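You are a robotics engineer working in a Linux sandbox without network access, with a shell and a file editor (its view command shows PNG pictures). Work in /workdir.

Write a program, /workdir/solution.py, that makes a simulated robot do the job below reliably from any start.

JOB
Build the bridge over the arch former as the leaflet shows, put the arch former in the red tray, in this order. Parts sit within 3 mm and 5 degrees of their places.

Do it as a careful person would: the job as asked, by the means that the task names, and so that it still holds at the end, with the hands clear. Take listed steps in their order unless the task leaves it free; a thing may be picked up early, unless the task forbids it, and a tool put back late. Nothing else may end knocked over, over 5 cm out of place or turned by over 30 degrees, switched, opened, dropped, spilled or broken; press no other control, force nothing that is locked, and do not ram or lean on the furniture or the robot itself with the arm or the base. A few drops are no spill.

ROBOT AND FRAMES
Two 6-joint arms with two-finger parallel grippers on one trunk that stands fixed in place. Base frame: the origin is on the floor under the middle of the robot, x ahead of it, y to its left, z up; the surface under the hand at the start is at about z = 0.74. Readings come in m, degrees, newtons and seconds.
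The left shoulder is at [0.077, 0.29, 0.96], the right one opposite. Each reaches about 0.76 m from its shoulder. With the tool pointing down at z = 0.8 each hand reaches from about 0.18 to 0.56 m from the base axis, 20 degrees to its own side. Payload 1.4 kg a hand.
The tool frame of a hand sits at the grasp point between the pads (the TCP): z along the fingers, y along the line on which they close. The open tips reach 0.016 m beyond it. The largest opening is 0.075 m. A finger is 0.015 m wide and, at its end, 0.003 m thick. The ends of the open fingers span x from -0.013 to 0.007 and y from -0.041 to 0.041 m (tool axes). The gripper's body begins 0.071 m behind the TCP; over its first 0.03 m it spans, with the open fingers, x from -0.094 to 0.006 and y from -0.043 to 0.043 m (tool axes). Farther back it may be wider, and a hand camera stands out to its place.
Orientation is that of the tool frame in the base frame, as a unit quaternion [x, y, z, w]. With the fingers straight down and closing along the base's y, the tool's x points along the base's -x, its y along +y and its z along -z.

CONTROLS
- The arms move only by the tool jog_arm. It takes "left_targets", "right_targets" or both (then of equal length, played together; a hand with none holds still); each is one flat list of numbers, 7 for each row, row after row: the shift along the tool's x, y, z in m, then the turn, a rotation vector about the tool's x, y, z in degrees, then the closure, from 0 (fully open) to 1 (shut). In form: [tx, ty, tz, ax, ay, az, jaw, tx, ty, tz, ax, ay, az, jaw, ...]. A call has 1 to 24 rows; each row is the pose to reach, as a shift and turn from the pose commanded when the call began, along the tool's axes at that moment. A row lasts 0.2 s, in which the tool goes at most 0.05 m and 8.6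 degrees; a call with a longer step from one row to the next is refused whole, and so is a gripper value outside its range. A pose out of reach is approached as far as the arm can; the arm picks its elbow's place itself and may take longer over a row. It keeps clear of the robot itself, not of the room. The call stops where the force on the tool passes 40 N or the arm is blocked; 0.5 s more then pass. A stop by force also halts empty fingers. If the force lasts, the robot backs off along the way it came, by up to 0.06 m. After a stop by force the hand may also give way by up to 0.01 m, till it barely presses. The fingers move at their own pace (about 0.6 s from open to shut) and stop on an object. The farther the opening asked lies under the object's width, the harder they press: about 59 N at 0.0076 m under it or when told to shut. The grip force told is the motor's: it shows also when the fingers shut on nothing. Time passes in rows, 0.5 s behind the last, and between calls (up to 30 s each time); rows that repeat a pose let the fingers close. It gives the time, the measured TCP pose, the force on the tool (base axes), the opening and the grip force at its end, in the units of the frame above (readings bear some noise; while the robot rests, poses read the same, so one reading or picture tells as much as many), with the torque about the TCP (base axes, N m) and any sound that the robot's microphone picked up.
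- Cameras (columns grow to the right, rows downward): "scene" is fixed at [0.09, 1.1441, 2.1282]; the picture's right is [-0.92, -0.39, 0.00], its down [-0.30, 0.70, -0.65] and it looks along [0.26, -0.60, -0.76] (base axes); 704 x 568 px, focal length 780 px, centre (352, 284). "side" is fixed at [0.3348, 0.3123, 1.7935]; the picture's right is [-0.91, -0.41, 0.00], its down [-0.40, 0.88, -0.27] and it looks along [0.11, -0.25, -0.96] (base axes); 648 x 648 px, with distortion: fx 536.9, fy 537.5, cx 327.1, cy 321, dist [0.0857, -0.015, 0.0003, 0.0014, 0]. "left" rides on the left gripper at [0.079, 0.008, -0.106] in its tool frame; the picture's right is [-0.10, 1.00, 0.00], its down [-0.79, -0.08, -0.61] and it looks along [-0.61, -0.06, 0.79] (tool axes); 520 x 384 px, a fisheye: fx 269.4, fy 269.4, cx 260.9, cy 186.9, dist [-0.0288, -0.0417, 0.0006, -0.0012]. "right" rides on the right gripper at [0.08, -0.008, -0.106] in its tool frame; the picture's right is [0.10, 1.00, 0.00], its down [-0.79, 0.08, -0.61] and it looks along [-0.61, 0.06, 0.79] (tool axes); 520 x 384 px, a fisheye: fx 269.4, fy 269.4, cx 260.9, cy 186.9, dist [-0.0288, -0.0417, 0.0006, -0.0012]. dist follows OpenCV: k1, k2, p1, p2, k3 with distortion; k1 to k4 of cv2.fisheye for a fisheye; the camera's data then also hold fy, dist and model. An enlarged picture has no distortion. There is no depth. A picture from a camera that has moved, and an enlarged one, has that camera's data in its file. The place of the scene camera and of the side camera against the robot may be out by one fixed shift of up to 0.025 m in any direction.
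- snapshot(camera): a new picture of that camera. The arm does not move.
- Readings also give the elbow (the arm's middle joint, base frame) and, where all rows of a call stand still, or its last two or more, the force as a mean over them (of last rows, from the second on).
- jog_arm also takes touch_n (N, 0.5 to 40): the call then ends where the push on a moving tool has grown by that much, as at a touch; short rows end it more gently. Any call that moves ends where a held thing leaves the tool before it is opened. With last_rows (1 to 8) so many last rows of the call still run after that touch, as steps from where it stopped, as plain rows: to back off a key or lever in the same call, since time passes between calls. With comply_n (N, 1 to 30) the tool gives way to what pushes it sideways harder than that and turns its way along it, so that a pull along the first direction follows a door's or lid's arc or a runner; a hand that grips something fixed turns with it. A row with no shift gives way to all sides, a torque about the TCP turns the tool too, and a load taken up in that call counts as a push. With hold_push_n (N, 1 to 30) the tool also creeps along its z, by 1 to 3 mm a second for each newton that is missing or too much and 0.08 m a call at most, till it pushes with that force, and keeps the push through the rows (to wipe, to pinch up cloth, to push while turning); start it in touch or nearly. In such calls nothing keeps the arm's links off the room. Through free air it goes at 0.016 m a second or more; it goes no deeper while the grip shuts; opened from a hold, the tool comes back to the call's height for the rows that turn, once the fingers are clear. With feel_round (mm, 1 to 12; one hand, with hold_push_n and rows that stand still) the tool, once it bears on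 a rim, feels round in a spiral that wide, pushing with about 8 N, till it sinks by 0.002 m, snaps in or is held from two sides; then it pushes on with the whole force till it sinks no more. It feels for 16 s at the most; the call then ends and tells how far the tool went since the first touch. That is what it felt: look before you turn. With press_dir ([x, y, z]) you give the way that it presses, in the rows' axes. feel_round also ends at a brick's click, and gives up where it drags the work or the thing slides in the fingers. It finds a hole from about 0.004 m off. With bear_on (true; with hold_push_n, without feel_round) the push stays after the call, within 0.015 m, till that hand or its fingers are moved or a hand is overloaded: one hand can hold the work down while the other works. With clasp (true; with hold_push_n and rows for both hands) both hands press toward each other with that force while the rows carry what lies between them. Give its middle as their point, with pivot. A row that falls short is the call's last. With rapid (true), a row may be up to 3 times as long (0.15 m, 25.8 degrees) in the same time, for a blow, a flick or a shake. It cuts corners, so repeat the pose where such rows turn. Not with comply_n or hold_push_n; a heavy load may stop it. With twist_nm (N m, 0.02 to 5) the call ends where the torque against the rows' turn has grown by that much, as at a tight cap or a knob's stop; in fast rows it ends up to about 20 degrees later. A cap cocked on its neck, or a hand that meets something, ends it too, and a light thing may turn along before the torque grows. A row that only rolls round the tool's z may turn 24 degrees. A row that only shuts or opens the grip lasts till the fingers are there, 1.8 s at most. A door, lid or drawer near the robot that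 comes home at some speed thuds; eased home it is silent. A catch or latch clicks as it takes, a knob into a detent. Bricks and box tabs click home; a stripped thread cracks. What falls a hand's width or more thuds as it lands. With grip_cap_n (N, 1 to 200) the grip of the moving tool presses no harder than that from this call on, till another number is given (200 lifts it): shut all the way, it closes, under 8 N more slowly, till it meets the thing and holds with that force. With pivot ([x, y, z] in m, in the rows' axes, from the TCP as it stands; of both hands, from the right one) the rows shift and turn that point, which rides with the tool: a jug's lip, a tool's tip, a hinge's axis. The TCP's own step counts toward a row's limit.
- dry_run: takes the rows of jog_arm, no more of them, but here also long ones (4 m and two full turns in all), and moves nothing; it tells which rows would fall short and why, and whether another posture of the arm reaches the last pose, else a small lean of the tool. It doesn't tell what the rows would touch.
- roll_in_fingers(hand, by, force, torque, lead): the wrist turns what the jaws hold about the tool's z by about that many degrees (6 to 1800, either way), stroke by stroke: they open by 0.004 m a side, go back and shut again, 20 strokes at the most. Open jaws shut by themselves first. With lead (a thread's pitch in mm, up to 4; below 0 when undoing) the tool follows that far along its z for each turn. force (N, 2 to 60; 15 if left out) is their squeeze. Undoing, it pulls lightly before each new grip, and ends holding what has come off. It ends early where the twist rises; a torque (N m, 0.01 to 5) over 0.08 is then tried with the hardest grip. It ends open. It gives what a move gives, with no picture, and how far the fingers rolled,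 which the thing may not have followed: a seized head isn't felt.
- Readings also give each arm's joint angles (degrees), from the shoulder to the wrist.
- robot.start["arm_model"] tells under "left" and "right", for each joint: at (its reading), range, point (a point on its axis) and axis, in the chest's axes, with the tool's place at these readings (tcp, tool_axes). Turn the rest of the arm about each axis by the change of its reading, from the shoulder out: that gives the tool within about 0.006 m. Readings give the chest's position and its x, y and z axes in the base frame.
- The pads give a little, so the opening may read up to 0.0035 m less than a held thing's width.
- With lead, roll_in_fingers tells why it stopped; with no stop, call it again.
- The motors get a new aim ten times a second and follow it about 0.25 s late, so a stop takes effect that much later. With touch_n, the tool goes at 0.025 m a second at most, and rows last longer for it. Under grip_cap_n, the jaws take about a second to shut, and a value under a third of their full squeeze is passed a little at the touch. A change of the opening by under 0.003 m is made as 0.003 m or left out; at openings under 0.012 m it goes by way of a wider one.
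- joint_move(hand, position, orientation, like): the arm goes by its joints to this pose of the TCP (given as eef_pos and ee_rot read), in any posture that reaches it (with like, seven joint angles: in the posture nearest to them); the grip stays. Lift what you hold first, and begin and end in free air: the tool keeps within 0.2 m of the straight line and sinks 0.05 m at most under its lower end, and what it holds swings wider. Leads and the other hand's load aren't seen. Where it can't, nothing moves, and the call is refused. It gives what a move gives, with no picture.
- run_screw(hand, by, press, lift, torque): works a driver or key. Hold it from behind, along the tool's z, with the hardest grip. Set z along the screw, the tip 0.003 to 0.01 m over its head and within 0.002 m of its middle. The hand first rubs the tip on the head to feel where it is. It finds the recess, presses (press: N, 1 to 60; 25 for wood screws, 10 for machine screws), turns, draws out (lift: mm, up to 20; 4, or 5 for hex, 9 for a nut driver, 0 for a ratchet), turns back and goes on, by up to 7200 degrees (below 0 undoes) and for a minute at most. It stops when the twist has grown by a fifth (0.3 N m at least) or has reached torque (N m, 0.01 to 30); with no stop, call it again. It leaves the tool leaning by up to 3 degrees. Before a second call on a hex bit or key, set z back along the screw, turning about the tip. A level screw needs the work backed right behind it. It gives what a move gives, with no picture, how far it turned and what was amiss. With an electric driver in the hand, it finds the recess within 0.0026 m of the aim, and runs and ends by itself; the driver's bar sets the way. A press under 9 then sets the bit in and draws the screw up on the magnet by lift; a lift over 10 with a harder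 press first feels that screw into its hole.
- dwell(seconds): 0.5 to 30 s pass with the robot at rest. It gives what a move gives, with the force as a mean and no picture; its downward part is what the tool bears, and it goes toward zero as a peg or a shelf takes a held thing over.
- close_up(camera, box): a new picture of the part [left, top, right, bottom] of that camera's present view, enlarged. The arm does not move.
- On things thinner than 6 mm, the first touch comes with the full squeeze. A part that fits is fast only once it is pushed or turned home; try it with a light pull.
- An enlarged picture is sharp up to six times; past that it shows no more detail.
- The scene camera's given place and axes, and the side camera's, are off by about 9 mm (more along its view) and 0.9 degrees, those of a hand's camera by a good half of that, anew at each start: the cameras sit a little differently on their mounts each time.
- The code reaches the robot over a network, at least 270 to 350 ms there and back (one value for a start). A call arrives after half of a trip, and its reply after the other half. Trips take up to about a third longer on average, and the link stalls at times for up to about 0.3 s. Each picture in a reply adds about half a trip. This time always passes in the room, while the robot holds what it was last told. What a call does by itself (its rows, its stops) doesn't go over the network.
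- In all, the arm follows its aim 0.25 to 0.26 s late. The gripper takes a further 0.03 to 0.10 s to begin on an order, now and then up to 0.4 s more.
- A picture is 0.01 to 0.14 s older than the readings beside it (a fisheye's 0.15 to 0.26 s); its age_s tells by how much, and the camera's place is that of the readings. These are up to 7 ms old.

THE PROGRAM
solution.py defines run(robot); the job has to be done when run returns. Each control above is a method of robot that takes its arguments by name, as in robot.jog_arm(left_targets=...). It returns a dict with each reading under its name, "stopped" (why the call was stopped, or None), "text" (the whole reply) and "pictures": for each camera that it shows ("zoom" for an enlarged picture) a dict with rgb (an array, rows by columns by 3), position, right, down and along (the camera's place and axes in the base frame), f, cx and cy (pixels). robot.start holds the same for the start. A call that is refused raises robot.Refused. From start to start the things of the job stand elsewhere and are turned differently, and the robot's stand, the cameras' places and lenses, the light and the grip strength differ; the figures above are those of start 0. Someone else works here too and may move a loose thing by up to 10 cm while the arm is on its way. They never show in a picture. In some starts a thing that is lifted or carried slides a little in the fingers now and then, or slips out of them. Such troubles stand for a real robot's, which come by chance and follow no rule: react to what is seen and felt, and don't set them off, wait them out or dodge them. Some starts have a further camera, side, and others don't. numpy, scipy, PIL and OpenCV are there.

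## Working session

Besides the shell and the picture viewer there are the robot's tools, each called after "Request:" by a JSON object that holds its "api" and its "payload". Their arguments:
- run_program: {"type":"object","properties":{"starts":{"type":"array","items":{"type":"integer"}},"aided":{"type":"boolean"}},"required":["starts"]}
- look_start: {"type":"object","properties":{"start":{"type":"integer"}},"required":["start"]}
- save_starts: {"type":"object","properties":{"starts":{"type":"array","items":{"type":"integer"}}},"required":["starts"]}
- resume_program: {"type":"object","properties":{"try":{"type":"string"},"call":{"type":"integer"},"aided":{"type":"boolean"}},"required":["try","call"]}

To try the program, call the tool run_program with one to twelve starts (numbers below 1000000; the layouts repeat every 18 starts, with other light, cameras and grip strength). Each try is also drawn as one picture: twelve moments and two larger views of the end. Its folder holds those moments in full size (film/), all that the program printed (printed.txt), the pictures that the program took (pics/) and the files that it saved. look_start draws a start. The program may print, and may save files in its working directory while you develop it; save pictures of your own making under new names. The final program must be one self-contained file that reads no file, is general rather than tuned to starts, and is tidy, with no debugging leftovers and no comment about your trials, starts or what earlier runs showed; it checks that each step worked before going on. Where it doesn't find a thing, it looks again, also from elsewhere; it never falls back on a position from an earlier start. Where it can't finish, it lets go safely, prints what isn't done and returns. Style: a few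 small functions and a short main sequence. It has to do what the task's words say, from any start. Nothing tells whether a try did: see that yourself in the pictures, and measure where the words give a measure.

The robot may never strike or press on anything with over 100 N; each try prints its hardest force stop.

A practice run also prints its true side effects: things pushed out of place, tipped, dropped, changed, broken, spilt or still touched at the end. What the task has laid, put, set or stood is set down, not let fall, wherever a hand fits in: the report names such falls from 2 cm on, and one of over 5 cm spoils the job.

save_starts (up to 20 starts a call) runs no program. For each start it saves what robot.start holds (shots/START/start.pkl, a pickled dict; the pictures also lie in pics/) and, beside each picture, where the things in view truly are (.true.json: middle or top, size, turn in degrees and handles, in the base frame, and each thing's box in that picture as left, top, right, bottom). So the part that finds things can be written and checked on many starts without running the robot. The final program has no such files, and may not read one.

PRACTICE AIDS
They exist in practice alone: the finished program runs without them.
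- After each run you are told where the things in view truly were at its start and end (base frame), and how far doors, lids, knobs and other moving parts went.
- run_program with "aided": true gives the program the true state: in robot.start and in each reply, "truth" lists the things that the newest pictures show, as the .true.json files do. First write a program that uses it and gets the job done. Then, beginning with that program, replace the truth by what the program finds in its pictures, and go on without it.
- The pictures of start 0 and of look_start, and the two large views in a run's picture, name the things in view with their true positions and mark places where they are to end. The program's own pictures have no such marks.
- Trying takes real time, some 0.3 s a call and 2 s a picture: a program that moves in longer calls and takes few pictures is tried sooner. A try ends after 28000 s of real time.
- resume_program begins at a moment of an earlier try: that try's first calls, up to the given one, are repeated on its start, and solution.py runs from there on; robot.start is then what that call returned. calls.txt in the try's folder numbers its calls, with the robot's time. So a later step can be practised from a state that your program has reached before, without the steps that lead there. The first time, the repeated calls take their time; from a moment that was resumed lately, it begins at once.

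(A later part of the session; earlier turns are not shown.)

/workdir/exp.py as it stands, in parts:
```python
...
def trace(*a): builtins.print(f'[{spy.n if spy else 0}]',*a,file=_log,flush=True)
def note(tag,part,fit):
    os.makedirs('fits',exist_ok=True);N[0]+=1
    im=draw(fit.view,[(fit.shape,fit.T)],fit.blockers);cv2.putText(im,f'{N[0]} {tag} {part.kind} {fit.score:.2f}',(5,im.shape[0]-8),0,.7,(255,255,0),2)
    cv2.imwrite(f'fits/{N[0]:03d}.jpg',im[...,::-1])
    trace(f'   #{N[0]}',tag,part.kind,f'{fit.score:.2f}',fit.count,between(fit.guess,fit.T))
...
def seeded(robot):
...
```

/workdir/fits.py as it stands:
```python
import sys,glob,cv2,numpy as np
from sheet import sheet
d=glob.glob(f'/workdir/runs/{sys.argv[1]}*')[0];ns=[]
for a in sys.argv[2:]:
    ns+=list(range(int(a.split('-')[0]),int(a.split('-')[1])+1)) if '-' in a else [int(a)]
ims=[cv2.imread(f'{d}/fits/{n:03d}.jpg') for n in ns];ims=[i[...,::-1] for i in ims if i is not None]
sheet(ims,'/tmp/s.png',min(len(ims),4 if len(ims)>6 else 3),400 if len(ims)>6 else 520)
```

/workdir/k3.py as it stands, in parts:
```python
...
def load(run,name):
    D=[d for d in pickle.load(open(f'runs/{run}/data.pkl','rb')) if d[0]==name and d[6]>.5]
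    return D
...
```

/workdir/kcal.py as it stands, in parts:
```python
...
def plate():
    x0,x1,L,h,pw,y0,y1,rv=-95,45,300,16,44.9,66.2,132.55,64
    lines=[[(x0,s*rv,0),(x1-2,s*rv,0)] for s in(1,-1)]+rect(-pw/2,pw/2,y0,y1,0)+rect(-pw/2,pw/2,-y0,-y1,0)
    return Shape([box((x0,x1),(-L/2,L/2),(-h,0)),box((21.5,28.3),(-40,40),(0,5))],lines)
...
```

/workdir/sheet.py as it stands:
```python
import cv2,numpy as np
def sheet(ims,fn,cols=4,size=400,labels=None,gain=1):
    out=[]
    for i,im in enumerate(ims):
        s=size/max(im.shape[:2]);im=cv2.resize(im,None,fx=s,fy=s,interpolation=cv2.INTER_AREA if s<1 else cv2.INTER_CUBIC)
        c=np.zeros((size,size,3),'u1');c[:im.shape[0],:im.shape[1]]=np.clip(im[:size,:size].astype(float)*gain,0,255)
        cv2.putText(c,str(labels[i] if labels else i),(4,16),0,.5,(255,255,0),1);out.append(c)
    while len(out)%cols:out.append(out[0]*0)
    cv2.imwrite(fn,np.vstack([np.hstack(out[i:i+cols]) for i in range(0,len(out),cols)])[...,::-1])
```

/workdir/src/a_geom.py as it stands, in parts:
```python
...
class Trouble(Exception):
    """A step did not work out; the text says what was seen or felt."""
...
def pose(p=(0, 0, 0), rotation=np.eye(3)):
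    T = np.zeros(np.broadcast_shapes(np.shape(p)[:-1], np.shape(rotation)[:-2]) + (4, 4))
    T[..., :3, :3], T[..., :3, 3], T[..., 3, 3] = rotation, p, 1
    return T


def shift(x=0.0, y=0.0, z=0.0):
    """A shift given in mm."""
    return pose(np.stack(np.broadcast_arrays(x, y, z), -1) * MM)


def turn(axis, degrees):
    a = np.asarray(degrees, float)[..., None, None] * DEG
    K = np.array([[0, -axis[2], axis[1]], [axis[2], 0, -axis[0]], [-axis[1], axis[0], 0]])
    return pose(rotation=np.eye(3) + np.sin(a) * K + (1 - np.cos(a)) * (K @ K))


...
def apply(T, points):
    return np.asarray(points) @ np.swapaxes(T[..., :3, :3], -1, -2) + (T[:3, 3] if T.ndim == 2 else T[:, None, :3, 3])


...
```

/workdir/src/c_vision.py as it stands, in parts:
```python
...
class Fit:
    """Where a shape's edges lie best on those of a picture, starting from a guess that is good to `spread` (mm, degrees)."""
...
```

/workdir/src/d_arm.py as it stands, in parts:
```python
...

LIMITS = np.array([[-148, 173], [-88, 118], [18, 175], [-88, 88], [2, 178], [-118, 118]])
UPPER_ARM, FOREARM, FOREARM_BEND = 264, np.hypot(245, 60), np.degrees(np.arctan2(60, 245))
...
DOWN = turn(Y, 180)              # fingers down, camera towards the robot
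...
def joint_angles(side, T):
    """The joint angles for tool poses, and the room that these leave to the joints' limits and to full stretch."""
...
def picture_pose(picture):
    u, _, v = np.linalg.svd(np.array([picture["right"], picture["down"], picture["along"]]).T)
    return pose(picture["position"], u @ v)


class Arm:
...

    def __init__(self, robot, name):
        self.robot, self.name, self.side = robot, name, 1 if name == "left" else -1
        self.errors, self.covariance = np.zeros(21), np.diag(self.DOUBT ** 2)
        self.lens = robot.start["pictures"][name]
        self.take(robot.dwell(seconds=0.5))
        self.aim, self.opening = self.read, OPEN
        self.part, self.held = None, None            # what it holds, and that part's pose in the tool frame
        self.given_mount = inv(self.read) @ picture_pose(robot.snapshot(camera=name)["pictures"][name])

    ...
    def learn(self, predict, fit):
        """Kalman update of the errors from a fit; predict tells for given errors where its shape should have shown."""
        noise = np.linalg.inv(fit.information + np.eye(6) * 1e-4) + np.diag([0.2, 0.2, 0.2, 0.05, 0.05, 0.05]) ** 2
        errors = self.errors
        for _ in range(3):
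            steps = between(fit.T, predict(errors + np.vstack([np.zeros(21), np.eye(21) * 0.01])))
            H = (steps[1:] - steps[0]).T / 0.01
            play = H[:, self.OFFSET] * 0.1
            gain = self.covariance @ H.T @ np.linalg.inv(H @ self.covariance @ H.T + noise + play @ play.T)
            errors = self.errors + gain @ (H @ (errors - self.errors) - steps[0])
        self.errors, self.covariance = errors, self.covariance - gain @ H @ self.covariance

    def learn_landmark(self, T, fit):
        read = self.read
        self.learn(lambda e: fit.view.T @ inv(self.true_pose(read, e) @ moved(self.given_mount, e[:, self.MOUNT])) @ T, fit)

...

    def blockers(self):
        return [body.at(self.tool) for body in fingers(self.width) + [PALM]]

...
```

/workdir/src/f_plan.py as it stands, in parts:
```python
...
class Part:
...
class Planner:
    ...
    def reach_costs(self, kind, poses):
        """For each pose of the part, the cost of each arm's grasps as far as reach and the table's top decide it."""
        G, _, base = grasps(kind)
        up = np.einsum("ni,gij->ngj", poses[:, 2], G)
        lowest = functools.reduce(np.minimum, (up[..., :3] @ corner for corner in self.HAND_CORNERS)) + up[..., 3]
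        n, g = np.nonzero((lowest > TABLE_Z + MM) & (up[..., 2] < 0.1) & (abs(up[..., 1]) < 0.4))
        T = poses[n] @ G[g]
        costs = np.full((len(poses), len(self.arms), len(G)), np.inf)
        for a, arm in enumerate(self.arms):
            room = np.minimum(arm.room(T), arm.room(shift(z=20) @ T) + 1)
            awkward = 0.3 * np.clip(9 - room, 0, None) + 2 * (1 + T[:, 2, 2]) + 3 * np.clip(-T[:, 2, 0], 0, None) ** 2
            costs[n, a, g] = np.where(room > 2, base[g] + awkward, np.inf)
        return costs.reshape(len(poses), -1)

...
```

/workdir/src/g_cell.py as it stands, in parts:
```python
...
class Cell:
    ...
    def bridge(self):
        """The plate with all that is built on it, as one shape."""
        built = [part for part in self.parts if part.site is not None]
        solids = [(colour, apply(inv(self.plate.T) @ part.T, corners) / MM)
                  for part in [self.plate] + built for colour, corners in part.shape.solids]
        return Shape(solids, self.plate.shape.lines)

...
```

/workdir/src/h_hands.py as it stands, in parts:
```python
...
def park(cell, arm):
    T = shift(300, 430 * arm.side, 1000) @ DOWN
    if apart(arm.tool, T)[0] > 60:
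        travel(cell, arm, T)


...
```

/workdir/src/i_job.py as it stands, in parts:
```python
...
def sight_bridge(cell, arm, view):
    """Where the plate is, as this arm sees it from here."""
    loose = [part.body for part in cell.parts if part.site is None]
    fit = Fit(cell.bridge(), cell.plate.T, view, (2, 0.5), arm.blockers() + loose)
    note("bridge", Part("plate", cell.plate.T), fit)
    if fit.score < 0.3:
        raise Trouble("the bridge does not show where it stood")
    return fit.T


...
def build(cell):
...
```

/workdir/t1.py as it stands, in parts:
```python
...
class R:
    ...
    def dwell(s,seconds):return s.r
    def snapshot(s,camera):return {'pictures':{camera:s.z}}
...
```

View /tmp/s.png

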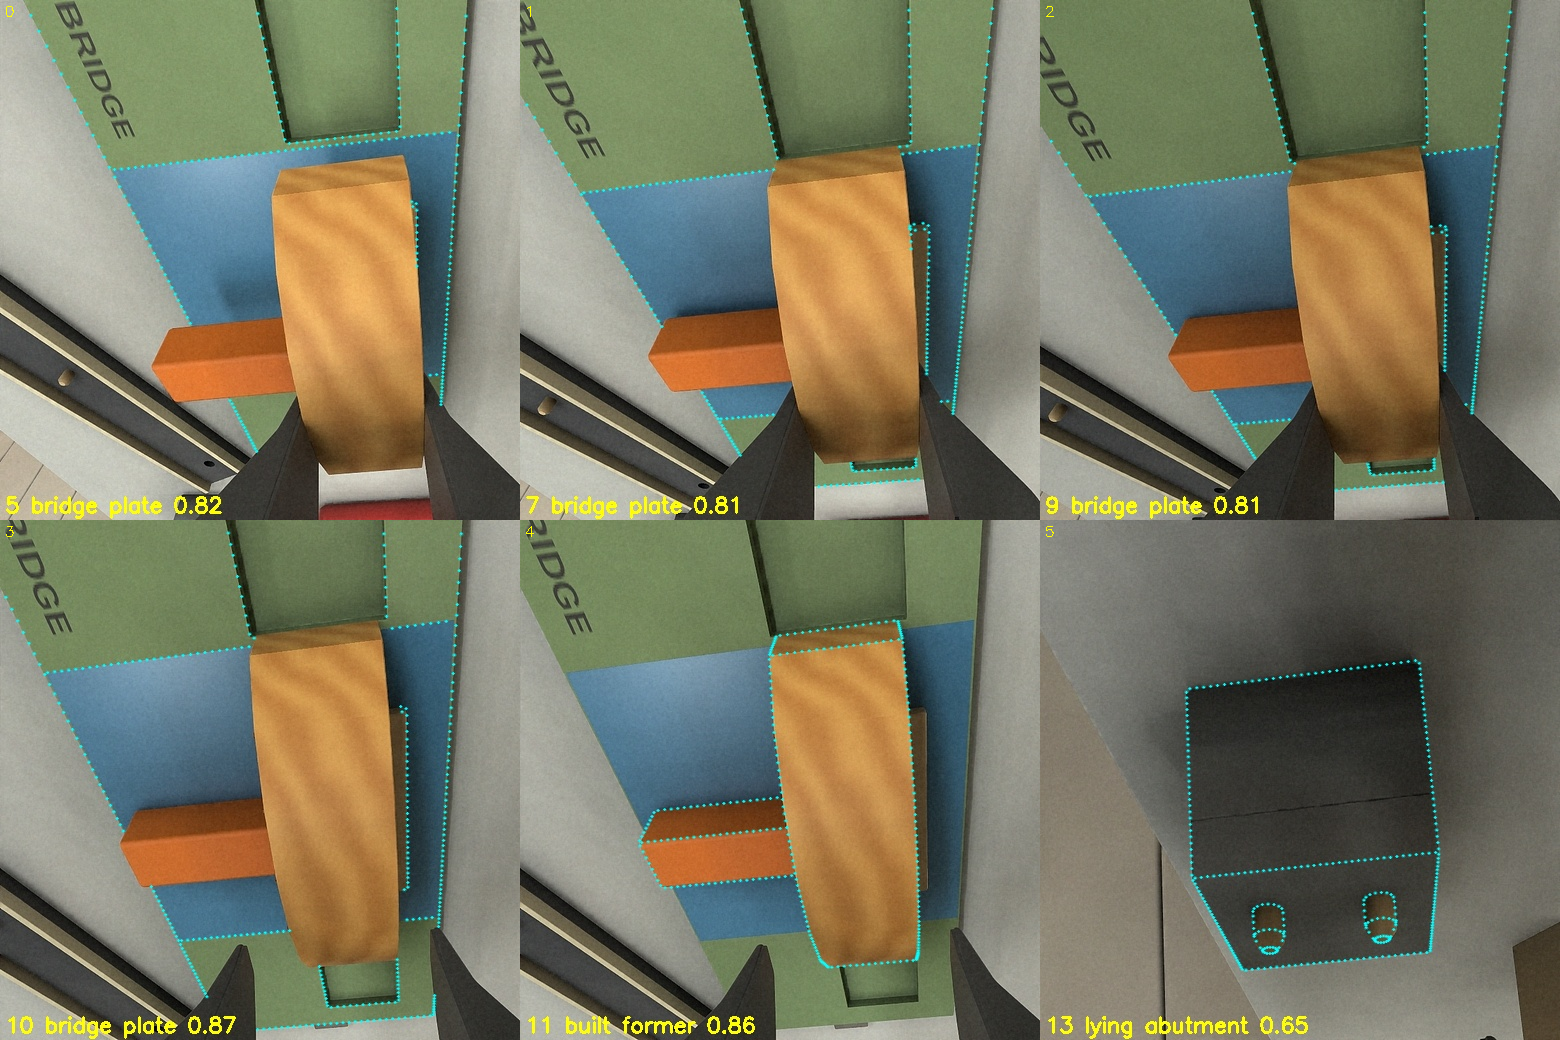

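```bash
cd /workdir; export OMP_NUM_THREADS=1; python3 - <<'E'
from lib import *
D=pickle.load(open('runs/014_start9/data.pkl','rb'))
T=np.array([d[0] for d in D]);bad=np.array(['body' in d[2] for d in D]);q=np.array([d[1] for d in D])
res=[]
for x in range(-100,130,10):
  for z in range(-200,20,10):
    f=apply(T,np.array([(x,0,z)])*MM)[:,0,0]*1000
    th=f[bad].max();res.append(((f[~bad]<th).sum(),x,z,round(th)))
print(sorted(res)[:8])
_,x,z,th=sorted(res)[0]
for x,z in((x,z),(80,-110)):
  f=apply(T,np.array([(x,0,z)])*MM)[:,0]*1000
  w=apply(T,np.array([(-44,0,-166)])*MM)[:,0]*1000
  print(x,z)
  for i in np.argsort(-f[:,0]*bad)[:8]:print(f[i].round(),w[i].round(),q[i].round())
E
```

```text
[(np.int64(60), -10, -80, 260), (np.int64(60), -10, -70, 262), (np.int64(61), -10, -90, 262), (np.int64(65), -20, -110, 269), (np.int64(65), -20, -90, 269), (np.int64(67), -20, -120, 270), (np.int64(67), -20, -100, 269), (np.int64(67), -10, -100, 266)]
-10 -80
[260. 273. 857.] [281. 306. 941.] [ -2.  10. 149.  13.  63. -12.]
[258. 141. 841.] [263. 101. 925.] [  44.   31.  123.   53.   85. -108.]
[258. 201. 833.] [295. 243. 906.] [ 13.  22. 145.   7.  56.   5.]
[255. 299. 861.] [222. 295. 947.] [  2.  -7. 171. -26.  85. -21.]
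[249. 339. 843.] [229. 301. 925.] [ -0.   4. 169. -29. 105. -29.]
[ 243. -212.  839.] [ 252. -207.  931.] [ 69.  76.  33.  60. 102.  60.]
[ 238. -149.  832.] [ 186. -144.  908.] [ 74.  51.  89.  14. 103. -62.]
[237. 244. 859.] [296. 244. 930.] [ 13.  23. 134.  46.  65. -47.]
80 -110
[345. 180. 849.] [263. 101. 925.] [  44.   31.  123.   53.   85. -108.]
[294. 101. 895.] [182.  71. 966.] [  62.   16.  132.   44.   86. -109.]
[290. -73. 857.] [ 186. -144.  908.] [ 74.  51.  89.  14. 103. -62.]
[289.  62. 906.] [170.  26. 960.] [  68.   24.  122.   48.   93. -101.]
[288. 244. 873.] [211. 150. 934.] [ 45.  14. 146.  29.  87. -89.]
[283.  63. 875.] [162.  52. 936.] [ 68.  17. 142.   1.  83. -96.]
[282. -96. 838.] [ 226. -141.  954.] [ 69.  47.  87.  13.  70. -49.]
[277. 249. 846.] [237. 349. 930.] [-16.  10. 153.  24. 103. 100.]
```

```bash
cd /workdir; export OMP_NUM_THREADS=1; python3 - <<'E'
from lib import *
D=pickle.load(open('runs/014_start9/data.pkl','rb'))
T=np.array([d[0] for d in D]);bad=np.array(['body' in d[2] for d in D]);q=np.array([d[1] for d in D])
pts=[(x,0,z) for x in range(-100,130,20) for z in range(-200,20,20)]
F=np.array([apply(T,np.array([p])*MM)[:,0,0]*1000 for p in pts])
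res=[]
for i in range(len(pts)):
  for j in range(len(pts)):
    if pts[i][0]<40 or pts[j][0]>0:continue
    for a in range(130,260,5):
        rest=bad&(F[i]>a)
        b=F[j][rest].max() if rest.any() else 0
        res.append((int(((F[i]<=a)|(F[j]<=b))[~bad].sum()),pts[i],a,pts[j],round(b)))
for r in sorted(res)[:8]:print(r)
_,p,a,p2,b=sorted(res)[0]
for k in np.flatnonzero(bad&(F[pts.index(p)]>a-15)&(F[pts.index(p2)]>b-15)):print(F[pts.index(p)][k].round(),F[pts.index(p2)][k].round(),q[k].round(),(T[k,:3,3]*1000).round(),D[k][2][:130])
E
```

```text
(36, (120, 0, -140), 135, (-40, 0, -40), 238)
(36, (120, 0, -140), 135, (-20, 0, -60), 243)
(38, (80, 0, -140), 175, (-20, 0, -60), 243)
(38, (80, 0, -120), 175, (-20, 0, -60), 243)
(38, (100, 0, -140), 155, (-20, 0, -60), 243)
(39, (40, 0, -100), 210, (-20, 0, -60), 243)
(39, (60, 0, -120), 195, (-20, 0, -60), 243)
(39, (80, 0, -140), 175, (-40, 0, -40), 238)
307.0 231.0 [ 74.  51.  89.  14. 103. -62.] [ 272. -169.  761.] left hand would fall short: row 6 (row 6: the arm would meet the robot's body; short by 0.025 m and 4.0 degrees; no clear posture 
264.0 238.0 [ 46.  22. 157.   9. 136. -80.] [274. 293. 805.] left hand would fall short: row 6 (row 6: the arm would meet the robot's body; short by 0.005 m and 5.0 degrees; no clear posture 
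284.0 225.0 [ 72.  34. 111.  -5.  96. -50.] [ 260. -150.  818.] left hand would fall short: row 6 (row 6: the arm would meet the robot's body; short by 0.016 m and 2.0 degrees; no clear posture 
132.0 286.0 [ 13.  22. 145.   7.  56.   5.] [245. 157. 767.] left hand would fall short: row 6 (row 6: the arm would meet the robot's body; short by 0.014 m and 2.0 degrees; no clear posture 
130.0 250.0 [-11.   5. 158.   8. 105.  33.] [227. 352. 763.] left hand would fall short: row 6 (row 6: the arm would meet the robot's body; short by 0.024 m and 6.0 degrees; no clear posture 
271.0 228.0 [-30. -24. 171.   4.  93.  90.] [264. 376. 818.] left hand would fall short: row 6 (row 6: the arm would meet the robot's body; short by 0.01 m and 11.0 degrees; no clear posture 
127.0 224.0 [ 68.  47. 103.  53. 114.   7.] [216.  80. 763.] left hand would fall short: row 6 (row 6: the arm would meet the robot's body; short by 0.024 m and 4.0 degrees; no clear posture 
128.0 226.0 [-16. -23. 168.  16.  90. -82.] [223. 394. 810.] left hand would fall short: row 6 (row 6: the arm would meet the robot's body; short by 0.02 m and 8.0 degrees; no clear posture r
129.0 302.0 [  2.  -7. 171. -26.  85. -21.] [301. 294. 795.] left hand would fall short: row 6 (row 6: the arm would meet the robot's body; short by 0.022 m and 7.0 degrees; no clear posture 
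190.0 236.0 [ 13.  23. 134.  46.  65. -47.] [195. 227. 792.] left hand would fall short: row 6 (row 6: the arm would meet the robot's body; short by 0.01 m and 2.0 degrees; no clear posture r
127.0 295.0 [ -2.  10. 149.  13.  63. -12.] [262. 238. 785.] left hand would fall short: row 6 (row 6: the arm would meet the robot's body; short by 0.006 m and 1.0 degrees; no clear posture 
135.0 233.0 [ 67.  29. 146.   1. 134. -16.] [251. 166. 764.] left hand would fall short: row 6 (row 6: the arm would meet the robot's body; short by 0.016 m and 6.0 degrees; no clear posture 
132.0 236.0 [ 61.  33. 106.  43.  91. 110.] [210. -45. 792.] left hand would fall short: row 6 (row 6: the arm would meet the robot's body; short by 0.007 m and 1.0 degrees; no clear posture 
```

```bash
cd /workdir; python3 - <<'E'
import re
def sub(f,a,b):
    s=open(f).read();assert s.count(a)==1,(f,a,s.count(a));open(f,'w').write(s.replace(a,b))
open('src/c_vision.py','a').write('''

def best_fit(shape, guess, view, spread, blockers=(), widenings=(1, 2.5, 5)):
    """Tries ever wider spreads; a wider one has to fit clearly better."""
    fits = [Fit(shape, guess, view, np.multiply(spread, factor), blockers) for factor in widenings]
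    return fits[np.argmax([fit.score - 0.03 * rank for rank, fit in enumerate(fits)])]
''')
sub('src/d_arm.py','LIMITS = np.array([[-148, 173],','LIMITS = np.array([[-100, 64],')
sub('src/d_arm.py','''    def blockers(self):''','''    def trunk_room(self, T):
        """How many mm the hand's camera and its body stay beyond the zone round the trunk that the robot keeps free."""
        ahead = apply(T, np.array([[120, 0, -140], [-20, 0, -60]]) * MM)[..., 0] / MM - self.errors[0]
        return (ahead - [135, 240]).min(-1)

    def blockers(self):''')
sub('src/f_plan.py','''            costs[n, a, g] =''','''            awkward += 0.5 * np.clip(5 - arm.trunk_room(T), 0, None)
            costs[n, a, g] =''')
sub('src/h_hands.py','shift(300, 430 * arm.side, 1000) @ DOWN','shift(290, 500 * arm.side, 1000) @ turn(Z, 40 * arm.side) @ DOWN')
sub('src/i_job.py','''    fit = Fit(cell.bridge(), cell.plate.T, view, (2, 0.5), arm.blockers() + loose)
    note("bridge", Part("plate", cell.plate.T), fit)
    if fit.score < 0.3:
        raise Trouble("the bridge does not show where it stood")
    return fit.T''','''    fit = best_fit(cell.bridge(), cell.plate.T, view, (2, 0.5), arm.blockers() + loose)
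    note("bridge", Part("plate", cell.plate.T), fit)
    if fit.score < 0.4:
        raise Trouble("the bridge does not show where it stood")
    arm.learn_landmark(cell.plate.T, fit)
    before, view.T = view.T, arm.tool @ arm.mount
    return view.T @ inv(before) @ fit.T''')
sub('src/d_arm.py','''        errors = self.errors
''','''        errors, self.covariance = self.errors, self.covariance + np.diag(self.DRIFT ** 2)
''')
sub('src/d_arm.py','''
    def __init__(self, robot, name):''','''    DRIFT = np.r_[[0.3] * 3, [0.03] * 6, [0] * 12]

    def __init__(self, robot, name):''')
E
cat > solution.py <<'E'
import sys;sys.path.insert(0,'/workdir')
from exp import *
def run(robot):
    try: build(seeded(robot))
    except Exception: trace(traceback.format_exc())
E
cat > lg.sh <<'E'
#!/bin/bash
# lg.sh RUN [pattern]: log without chatter
awk '/MOVE/{p=1} p' /workdir/runs/$1*/log.txt | grep -v -e restless -e '\^\^' -e '~~' | grep -E "${2:-.}" | sed -E 's/ +/ /g'
E
chmod +x lg.sh
```

```text
(no output)
```

Request:
{"api": "run_program", "payload": {"starts": [1,9]}}

```text
start 1: the program ran to its end; ended at 106 s after 68 calls; force stops 1, the hardest at 74 N; side effects: bridge centring is still touched; bridge centring does not stay where it was left; picture: runs/015_start1/film.png
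truly, at the start (base frame, m): abutment block middle [0.347, -0.221, 0.764], turned -14.0 degrees; abutment block middle [0.307, -0.306, 0.764], turned 24.0 degrees; arch stone middle [0.387, -0.024, 0.753], turned -62.0 degrees; arch stone middle [0.388, 0.077, 0.753], turned 10.0 degrees; arch stone middle [0.334, 0.392, 0.753], turned -173.0 degrees; arch stone middle [0.379, 0.325, 0.753], turned 21.0 degrees; arch stone middle [0.608, 0.218, 0.753], turned 175.0 degrees; arch stone middle [0.341, 0.238, 0.753], turned -147.0 degrees; keystone middle [0.536, 0.415, 0.753], turned 86.0 degrees; bridge pier middle [0.396, -0.142, 0.772], turned 23.0 degrees; bridge pier middle [0.46, -0.125, 0.772], turned 9.0 degrees; road deck middle [0.316, 0.033, 0.749], turned -91.0 degrees; model lamp post middle [0.417, -0.263, 0.77], turned 70.0 degrees; arch former middle [0.533, 0.114, 0.786], turned -10.0 degrees; red tray top [0.54, -0.285, 0.744], turned -90.0 degrees; red tray middle [0.54, -0.285, 0.752], turned -90.0 degrees
truly, at the end (base frame, m): abutment block middle [0.347, -0.221, 0.764], turned -14.0 degrees; abutment block middle [0.307, -0.306, 0.764], turned 24.0 degrees; arch stone middle [0.387, -0.024, 0.753], turned -62.0 degrees; arch stone middle [0.388, 0.077, 0.753], turned 10.0 degrees; arch stone middle [0.334, 0.392, 0.753], turned -173.0 degrees; arch stone middle [0.379, 0.325, 0.753], turned 21.0 degrees; arch stone middle [0.608, 0.218, 0.753], turned 175.0 degrees; arch stone middle [0.341, 0.238, 0.753], turned -147.0 degrees; keystone middle [0.536, 0.415, 0.753], turned 86.0 degrees; bridge pier middle [0.396, -0.142, 0.772], turned 23.0 degrees; bridge pier middle [0.46, -0.125, 0.772], turned 9.0 degrees; road deck middle [0.316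, 0.033, 0.749], turned -91.0 degrees; model lamp post middle [0.417, -0.263, 0.77], turned 70.0 degrees; arch former middle [0.524, 0.038, 0.837], turned -91.0 degrees; red tray top [0.54, -0.285, 0.744], turned -90.0 degrees; leaflet middle [0.817, 0.044, 0.873], turned -102.0 degrees

start 9: the program ran to its end; ended at 144 s after 84 calls; force stops 0; side effects: bridge foot1 is still touched; picture: runs/015_start9/film.png
truly, at the start (base frame, m): abutment block middle [0.303, -0.242, 0.764], turned -97.0 degrees; abutment block middle [0.233, -0.34, 0.764], turned 91.0 degrees; arch stone middle [0.336, 0.262, 0.753], turned 43.0 degrees; arch stone middle [0.242, 0.194, 0.753], turned 124.0 degrees; arch stone middle [0.367, 0.349, 0.753], turned -161.0 degrees; arch stone middle [0.309, 0.143, 0.753], turned -103.0 degrees; arch stone middle [0.533, 0.435, 0.753], turned -112.0 degrees; arch stone middle [0.434, 0.467, 0.753], turned 76.0 degrees; keystone middle [0.525, 0.272, 0.753], turned 0.0 degrees; bridge pier middle [0.32, -0.446, 0.772], turned 53.0 degrees; bridge pier middle [0.364, -0.321, 0.772], turned -45.0 degrees; road deck middle [0.291, -0.043, 0.749], turned -66.0 degrees; model lamp post middle [0.331, -0.375, 0.77], turned -164.0 degrees; arch former middle [0.53, 0.099, 0.786], turned 41.0 degrees; red tray top [0.49, -0.335, 0.744], turned -90.0 degrees; red tray middle [0.49, -0.335, 0.752], turned -90.0 degrees
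truly, at the end (base frame, m): abutment block middle [0.303, -0.242, 0.764], turned -97.0 degrees; abutment block middle [0.194, -0.341, 0.847], turned 91.0 degrees; arch stone middle [0.336, 0.262, 0.753], turned 43.0 degrees; arch stone middle [0.242, 0.194, 0.753], turned 124.0 degrees; arch stone middle [0.367, 0.349, 0.753], turned -161.0 degrees; arch stone middle [0.309, 0.143, 0.753], turned -103.0 degrees; arch stone middle [0.533, 0.435, 0.753], turned -112.0 degrees; arch stone middle [0.434, 0.467, 0.753], turned 76.0 degrees; keystone middle [0.525, 0.272, 0.753], turned 0.0 degrees; bridge pier middle [0.32, -0.446, 0.772], turned 53.0 degrees; bridge pier middle [0.364, -0.321, 0.772], turned -45.0 degrees; road deck middle [0.291, -0.043, 0.749], turned -66.0 degrees; model lamp post middle [0.331, -0.375, 0.77], turned -164.0 degrees; arch former middle [0.446, 0.0, 0.786], turned -90.0 degrees; red tray top [0.49, -0.335, 0.744], turned -90.0 degrees; red tray middle [0.49, -0.335, 0.752], turned -90.0 degrees
```

```bash
cd /workdir; ./lg.sh 015_start1 | grep -v File | tail -32; ./lg.sh 015_start9 | grep -v File| tail -22;  python3 fits.py 015_start1 4-12
```

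```text
[47] MOVE left former w40 twist 0 from [538.56 145.51] to [535. 50. 756.] last=True tilt 0 lean d12
[50] #1 lying former 0.88 309 [ 6.43 -1.39 0.18 0.1 -0.63 -0.43]
[50] MOVE left former w40 twist 0 from [544.99 144.12] to [535. 50. 756.] last=True tilt 0 lean d12
[53] #2 lying former 0.88 311 [-0.06 -0.08 -0.14 -0.04 -0.03 -0. ]
[55] #3 lying former 0.90 307 [-0.46 0.21 0.07 -0.04 0.11 0.02]
[58] LAG [-0.32 -0.29 -2.87 0.13 0.2 0.02] 9 [19. 51. 61. 51. 93. 10.]
[60] #4 held former 0.87 306 [-0.31 0.49 0.48 0.2 0.13 0.26]
[61] LAG [ 2.76 0.38 1.49 0.21 -0.35 0.34] 17 [ 30. 66. 31. 72. 81. -59.]
[63] #5 held former 0.80 316 [ 0.14 0.03 0.06 0.04 -0.13 0.15]
[63] #6 bridge plate 0.76 279 [ 8.16 -8.41 2.57 -0.33 0. -0.34]
[64] STOP ['time_s: 104.3', "left joints allow a turn about the tool's z of: [50.0, 0.0]", 'stops so far: 1, the hardest at 74 N', 'stopped in row 10 (left hand): the force on the tool passed its limit at 74 N (the readings are from after the stop); the commanded pose is now the measured one']
[68] #7 held former 0.31 35 [-1.82 0.11 1.16 -0.22 -1.89 -0.18]
[68] #8 held former 0.83 79 [ 3.94 -3.91 10.95 -1.49 -2.18 0.29]
[68] #9 bridge plate 0.29 262 [-0.49 -4.49 5.33 1.16 1.47 1.04]
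[68] Traceback (most recent call last):
 try: build(seeded(robot))
 carry_out(cell, plan(cell, [part for part in cell.loose() if part.kind == kind], *goals_for(kind, cell.plate.T @ site)), site)
 build_in(cell, move, site)
 poses = way()
 plate = sight_bridge(cell, arm, check_hold(cell, arm, move.width, around))
 raise Trouble("the bridge does not show where it stood")
exp.Trouble: the bridge does not show where it stood
[63] #6 held former 0.85 313 [ 0.16 0.02 0.04 -0.06 -0.13 0.07]
[63] #7 bridge plate 0.78 322 [-1.35 -2.35 1.11 -0.6 -0.25 -0.18]
[63] hover miss [-0.3 1.67 0.99 0.39 -0.12 0.29]
[64] lag [-0.6 -0.54 1.16 0.2 0.05 -0.16] [ 3.2 -1.1 3.7]
[66] #8 held former 0.85 303 [-0.1 0.03 -0.01 -0. 0.09 -0.09]
[66] #9 bridge plate 0.77 345 [-0.58 -1.03 -0.14 -0.24 -0.09 -0.09]
[66] end miss [-1.9 -0.36 1.82 0.04 0.08 -0.27]
[70] #10 bridge plate 0.87 367 [ 0.1 -0.66 0.47 -0.17 -0.12 -0.07]
[70] #11 built former 0.87 320 [-1.75 -0.29 0.2 -0.24 -0.12 -0.27]
[70] SITS former [-1.75 -0.29 0.2 -0.24 -0.12 -0.27] 0.87
[70] MOVE right abutment w44 twist 0 from [ 233. -340.] to [328. 72. 740.] last=False tilt 0 lean d0
[75] #12 lying abutment 0.63 402 [ 3.4 -0.23 0.34 0.09 0.04 -0. ]
[78] #13 lying abutment 0.57 424 [-0.06 0.82 -0.33 0.08 0.1 0.2 ]
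[83] #14 held abutment 0.56 466 [ 0.2 0.09 0.03 -0.02 0.16 -0.06]
[84] STOP ['time_s: 143.8', "right hand out of reach, approached as far as the arm can: row 4 (row 4: the arm would meet the robot's body; short by 0.007 m and 0.0 degrees)", "right joints allow a turn about the tool's z of: [0.0, 0.0]"]
[84] Traceback (most recent call last):
 try: build(seeded(robot))
 carry_out(cell, plan(cell, [part for part in cell.loose() if part.kind == kind], *goals_for(kind, cell.plate.T @ site)), site)
 lay_down(cell, move)
 travel(cell, arm, shift(z=40) @ move.goal @ inv(arm.held))
 raise Trouble(f"the {arm.name} arm was stopped on its way: {stopped}")
exp.Trouble: the right arm was stopped on its way: out of reach[ WARN:0@0.015] global loadsave.cpp:275 findDecoder imread_('/workdir/runs/015_start1/fits/010.jpg'): can't open/read file: check file path/integrity
[ WARN:0@0.015] global loadsave.cpp:275 findDecoder imread_('/workdir/runs/015_start1/fits/011.jpg'): can't open/read file: check file path/integrity
[ WARN:0@0.015] global loadsave.cpp:275 findDecoder imread_('/workdir/runs/015_start1/fits/012.jpg'): can't open/read file: check file path/integrity
```

View /tmp/s.png

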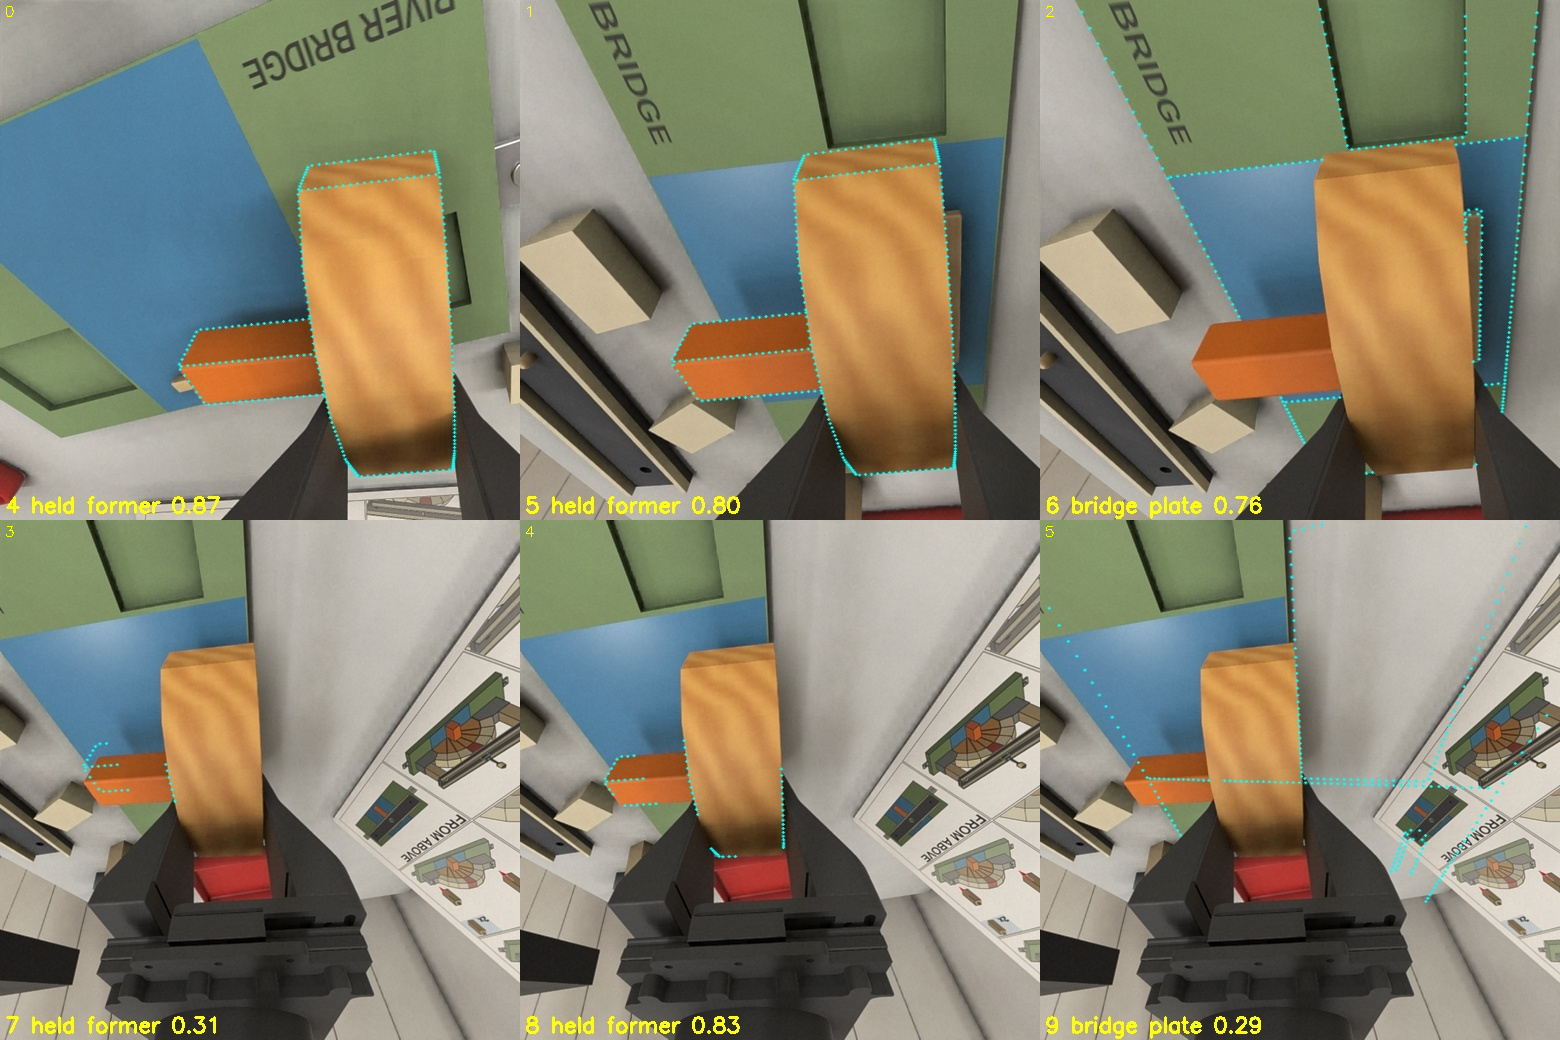

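```bash
cd /workdir; ls runs/015_start1; grep -n -E '^ *(6[0-5])' runs/015_start1/calls.txt | cut -c1-1500; head -16 runs/015_start1/log.txt | grep -v restless; ls runs/015_start1/pics | tail -12
```

```text
calls.txt
film
film.png
fits
log.txt
pics
printed.txt
solution.py
60:60 94.0 s close_up
61:61 98.6 s jog_arm
62:62 98.9 s close_up
63:63 99.4 s close_up
64:64 104.3 s jog_arm
65:65 104.6 s close_up
[9] finger 0.75 [-0.1   3.45 -0.3  -0.19 -0.43  0.05]
[11] finger 0.74 [-0.02  3.33 -0.1  -0.22 -0.5   0.02]
[13] LAG [ 1.9   0.4   2.4  -0.16  0.18  0.33] 16 [36. 31. 73. 63. 99. 35.]
[15] plate 0.77 418 [ 10.48 -18.8   14.76  -2.26  -4.8    1.36]
[17] plate 0.75 417 [ 1.68  2.58  1.72  0.24 -0.27  0.32]
[20] plate 0.81 340 [-1.46 -1.61  0.13 -0.06  0.11  0.05]
[23] plate 0.74 402 [-1.3  -1.46  0.16 -0.04  0.07 -0.15]
[26] plate 0.75 618 [ 0.11  0.97 -0.73 -0.22  0.32 -0.04]
[26] [23.72  3.18 -0.93 -0.08 -0.23  0.76  4.17 -1.23 -1.51  0.   -0.01  0.02  0.17  0.2   0.   -0.25  2.92 -0.33 -0.33 -0.36 -0.07]
[29] finger 0.75 [ 6.25 -6.27  1.56 -0.05 -0.28 -0.3 ]
[31] finger 0.73 [ 6.24 -6.6   1.71 -0.11 -0.31 -0.42]
076_zoom.json
076_zoom.png
077_zoom.json
077_zoom.png
080_zoom.json
080_zoom.png
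081_zoom.json
081_zoom.png
082_zoom.json
082_zoom.png
083_zoom.json
083_zoom.png
```

```bash
cd /workdir; ls runs/015_start1/film; python3 - <<'E'
from lib import *
for n in ('076','077','080','081','083'):
    c=json.load(open(f'runs/015_start1/pics/{n}_zoom.json'));C=picture_pose(c)
    mount=pose([.079,.008,-.106],np.array([[-.1,1,0],[-.79,-.08,-.61],[-.61,-.06,.79]]).T)
    u,_,v=np.linalg.svd(mount[:3,:3]);mount[:3,:3]=u@v
    T=C@inv(mount);print(n,T[:3,3]*1000,*joint_angles(1,T))
import glob
fs=sorted(glob.glob('runs/015_start1/film/*'))[-3:]
sheet([cv2.imread(f)[...,::-1] for f in fs],'/tmp/s.png',3,600)
E
```

```text
00_0s.png
01_6s.png
02_18s.png
03_25s.png
04_40s.png
05_49s.png
06_62s.png
07_72s.png
08_86s.png
09_93s.png
10_104s.png
11_106s.png
076 [533.17  44.13 852.14] [ 29.65  67.77  27.73  73.52  81.24 -58.29] 3.5915868899423913
077 [533.17  44.12 852.25] [ 29.65  67.77  27.7   73.54  81.24 -58.29] 3.574485290191774
080 [487.15  68.6  741.73] [ 29.54  87.58  13.76  85.34  80.26 -59.65] -4.23921488820876
081 [490.89  66.58 747.58] [ 29.53  86.83  13.76  84.97  80.26 -59.65] -4.23921488820876
083 [492.49  65.59 750.18] [ 29.54  86.49  13.76  84.81  80.27 -59.66] -4.23921488820876
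```

View /tmp/s.png

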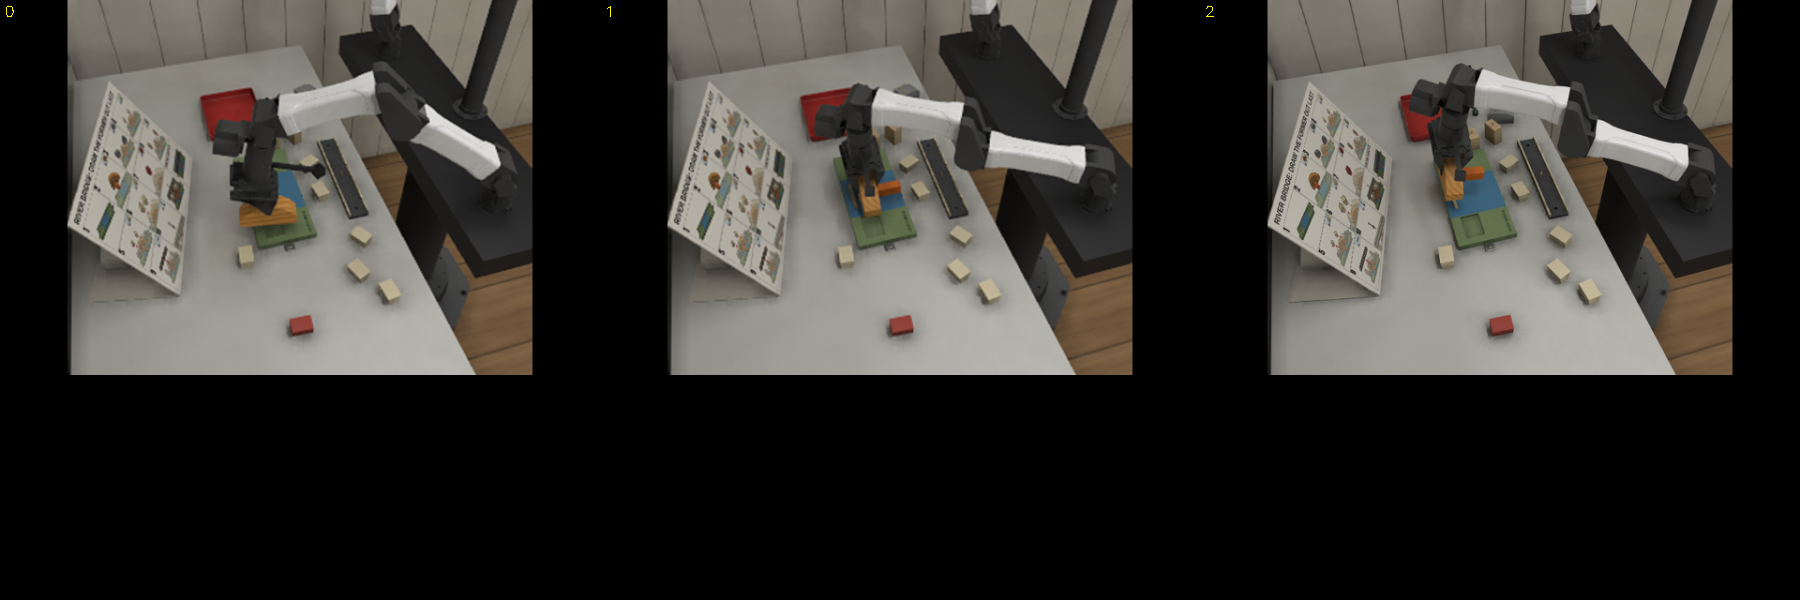

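```bash
cd /workdir; cp solution.py seeded_run.py; cat > solution.py <<'E'
def run(robot):
    def show(r):print([l for l in r['text'].split('\n') if not l.startswith(('right_','chest'))])
    show(robot.start)
    for i in range(3):
        r=robot.snapshot(camera='left');print(r['pictures']['left']['position'],r['pictures']['left']['along'])
        show(robot.dwell(seconds=.5))
E
```

```text
(no output)
```

Request:
{"api": "resume_program", "payload": {"try": "015_start1", "call": 64}}

```text
start 1: the program ran to its end; ended at 110 s after 6 calls; force stops 1, the hardest at 74 N; side effects: bridge centring is still touched; picture: runs/016_start1/film.png
truly, at the start (base frame, m): abutment block middle [0.347, -0.221, 0.764], turned -14.0 degrees; abutment block middle [0.307, -0.306, 0.764], turned 24.0 degrees; arch stone middle [0.387, -0.024, 0.753], turned -62.0 degrees; arch stone middle [0.388, 0.077, 0.753], turned 10.0 degrees; arch stone middle [0.334, 0.392, 0.753], turned -173.0 degrees; arch stone middle [0.379, 0.325, 0.753], turned 21.0 degrees; arch stone middle [0.608, 0.218, 0.753], turned 175.0 degrees; arch stone middle [0.341, 0.238, 0.753], turned -147.0 degrees; keystone middle [0.536, 0.415, 0.753], turned 86.0 degrees; bridge pier middle [0.396, -0.142, 0.772], turned 23.0 degrees; bridge pier middle [0.46, -0.125, 0.772], turned 9.0 degrees; road deck middle [0.316, 0.033, 0.749], turned -91.0 degrees; model lamp post middle [0.417, -0.263, 0.77], turned 70.0 degrees; arch former middle [0.533, 0.114, 0.786], turned -10.0 degrees; red tray top [0.54, -0.285, 0.744], turned -90.0 degrees; red tray middle [0.54, -0.285, 0.752], turned -90.0 degrees
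truly, at the end (base frame, m): abutment block middle [0.347, -0.221, 0.764], turned -14.0 degrees; abutment block middle [0.307, -0.306, 0.764], turned 24.0 degrees; arch stone middle [0.387, -0.024, 0.753], turned -62.0 degrees; arch stone middle [0.388, 0.077, 0.753], turned 10.0 degrees; arch stone middle [0.334, 0.392, 0.753], turned -173.0 degrees; arch stone middle [0.379, 0.325, 0.753], turned 21.0 degrees; arch stone middle [0.608, 0.218, 0.753], turned 175.0 degrees; arch stone middle [0.341, 0.238, 0.753], turned -147.0 degrees; keystone middle [0.536, 0.415, 0.753], turned 86.0 degrees; bridge pier middle [0.396, -0.142, 0.772], turned 23.0 degrees; bridge pier middle [0.46, -0.125, 0.772], turned 9.0 degrees; road deck middle [0.316, 0.033, 0.749], turned -91.0 degrees; model lamp post middle [0.417, -0.263, 0.77], turned 70.0 degrees; arch former middle [0.509, 0.046, 0.808], turned -91.0 degrees; red tray top [0.54, -0.285, 0.744], turned -90.0 degrees; leaflet middle [0.817, 0.044, 0.873], turned -102.0 degrees
['time_s: 104.3', 'left_eef_pos: [0.4929, 0.0645, 0.7475]', 'left_ee_rot: [0.698, 0.71, -0.092, -0.019]', 'left_force: [-4.5, 2.8, 19.6]', 'left_torque: [-0.13, 0.06, 0.05]', 'left_grip_width: 0.0399', 'left_grasp_force: 50.9', 'left_joint angles: [29.6, 86.5, 0.0, 14.3, 84.1, 80.3, -59.8]', 'left_elbow: [0.3062, 0.1601, 0.976]', "left joints allow a turn about the tool's z of: [50.0, 0.0]", 'stops so far: 1, the hardest at 74 N', 'stopped in row 10 (left hand): the force on the tool passed its limit at 74 N (the readings are from after the stop); the commanded pose is now the measured one']
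[0.512  0.1569 0.8369] [-0.1848 -0.6781 -0.7113]
['time_s: 106.1', 'left_eef_pos: [0.4916, 0.0652, 0.7499]', 'left_ee_rot: [0.698, 0.71, -0.093, -0.02]', 'left_force: [-1.9, 0.2, -3.0]', 'left_mean force: [-1.8, 0.54, -3.11]', 'left_torque: [0.02, 0.05, -0.01]', 'left_grip_width: 0.0399', 'left_grasp_force: 51.4', 'left_joint angles: [29.6, 88.6, 0.0, 9.6, 86.9, 80.3, -59.8]', 'left_elbow: [0.3068, 0.1599, 0.9669]', 'stops so far: 1, the hardest at 74 N']
[0.5148 0.1554 0.8454] [-0.1682 -0.6878 -0.7062]
['time_s: 107.8', 'left_eef_pos: [0.4944, 0.0637, 0.7521]', 'left_ee_rot: [0.698, 0.71, -0.092, -0.014]', 'left_force: [-1.9, 1.3, -2.7]', 'left_mean force: [-1.82, 0.78, -2.96]', 'left_torque: [0.06, 0.05, -0.03]', 'left_grip_width: 0.0399', 'left_grasp_force: 50.7', 'left_joint angles: [29.6, 88.2, 0.0, 9.6, 86.5, 80.3, -59.8]', 'left_elbow: [0.307, 0.1599, 0.9681]', 'stops so far: 1, the hardest at 74 N']
[0.5165 0.1544 0.8474] [-0.1586 -0.6929 -0.7033]
['time_s: 109.6', 'left_eef_pos: [0.4958, 0.0631, 0.7518]', 'left_ee_rot: [0.698, 0.71, -0.091, -0.011]', 'left_force: [-1.4, 1.0, -2.7]', 'left_mean force: [-1.62, 0.79, -2.82]', 'left_torque: [0.04, 0.07, -0.01]', 'left_grip_width: 0.0399', 'left_grasp_force: 50.3', 'left_joint angles: [29.6, 88.2, 0.0, 9.6, 86.1, 80.3, -59.8]', 'left_elbow: [0.307, 0.1599, 0.9681]', 'stops so far: 1, the hardest at 74 N']
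```

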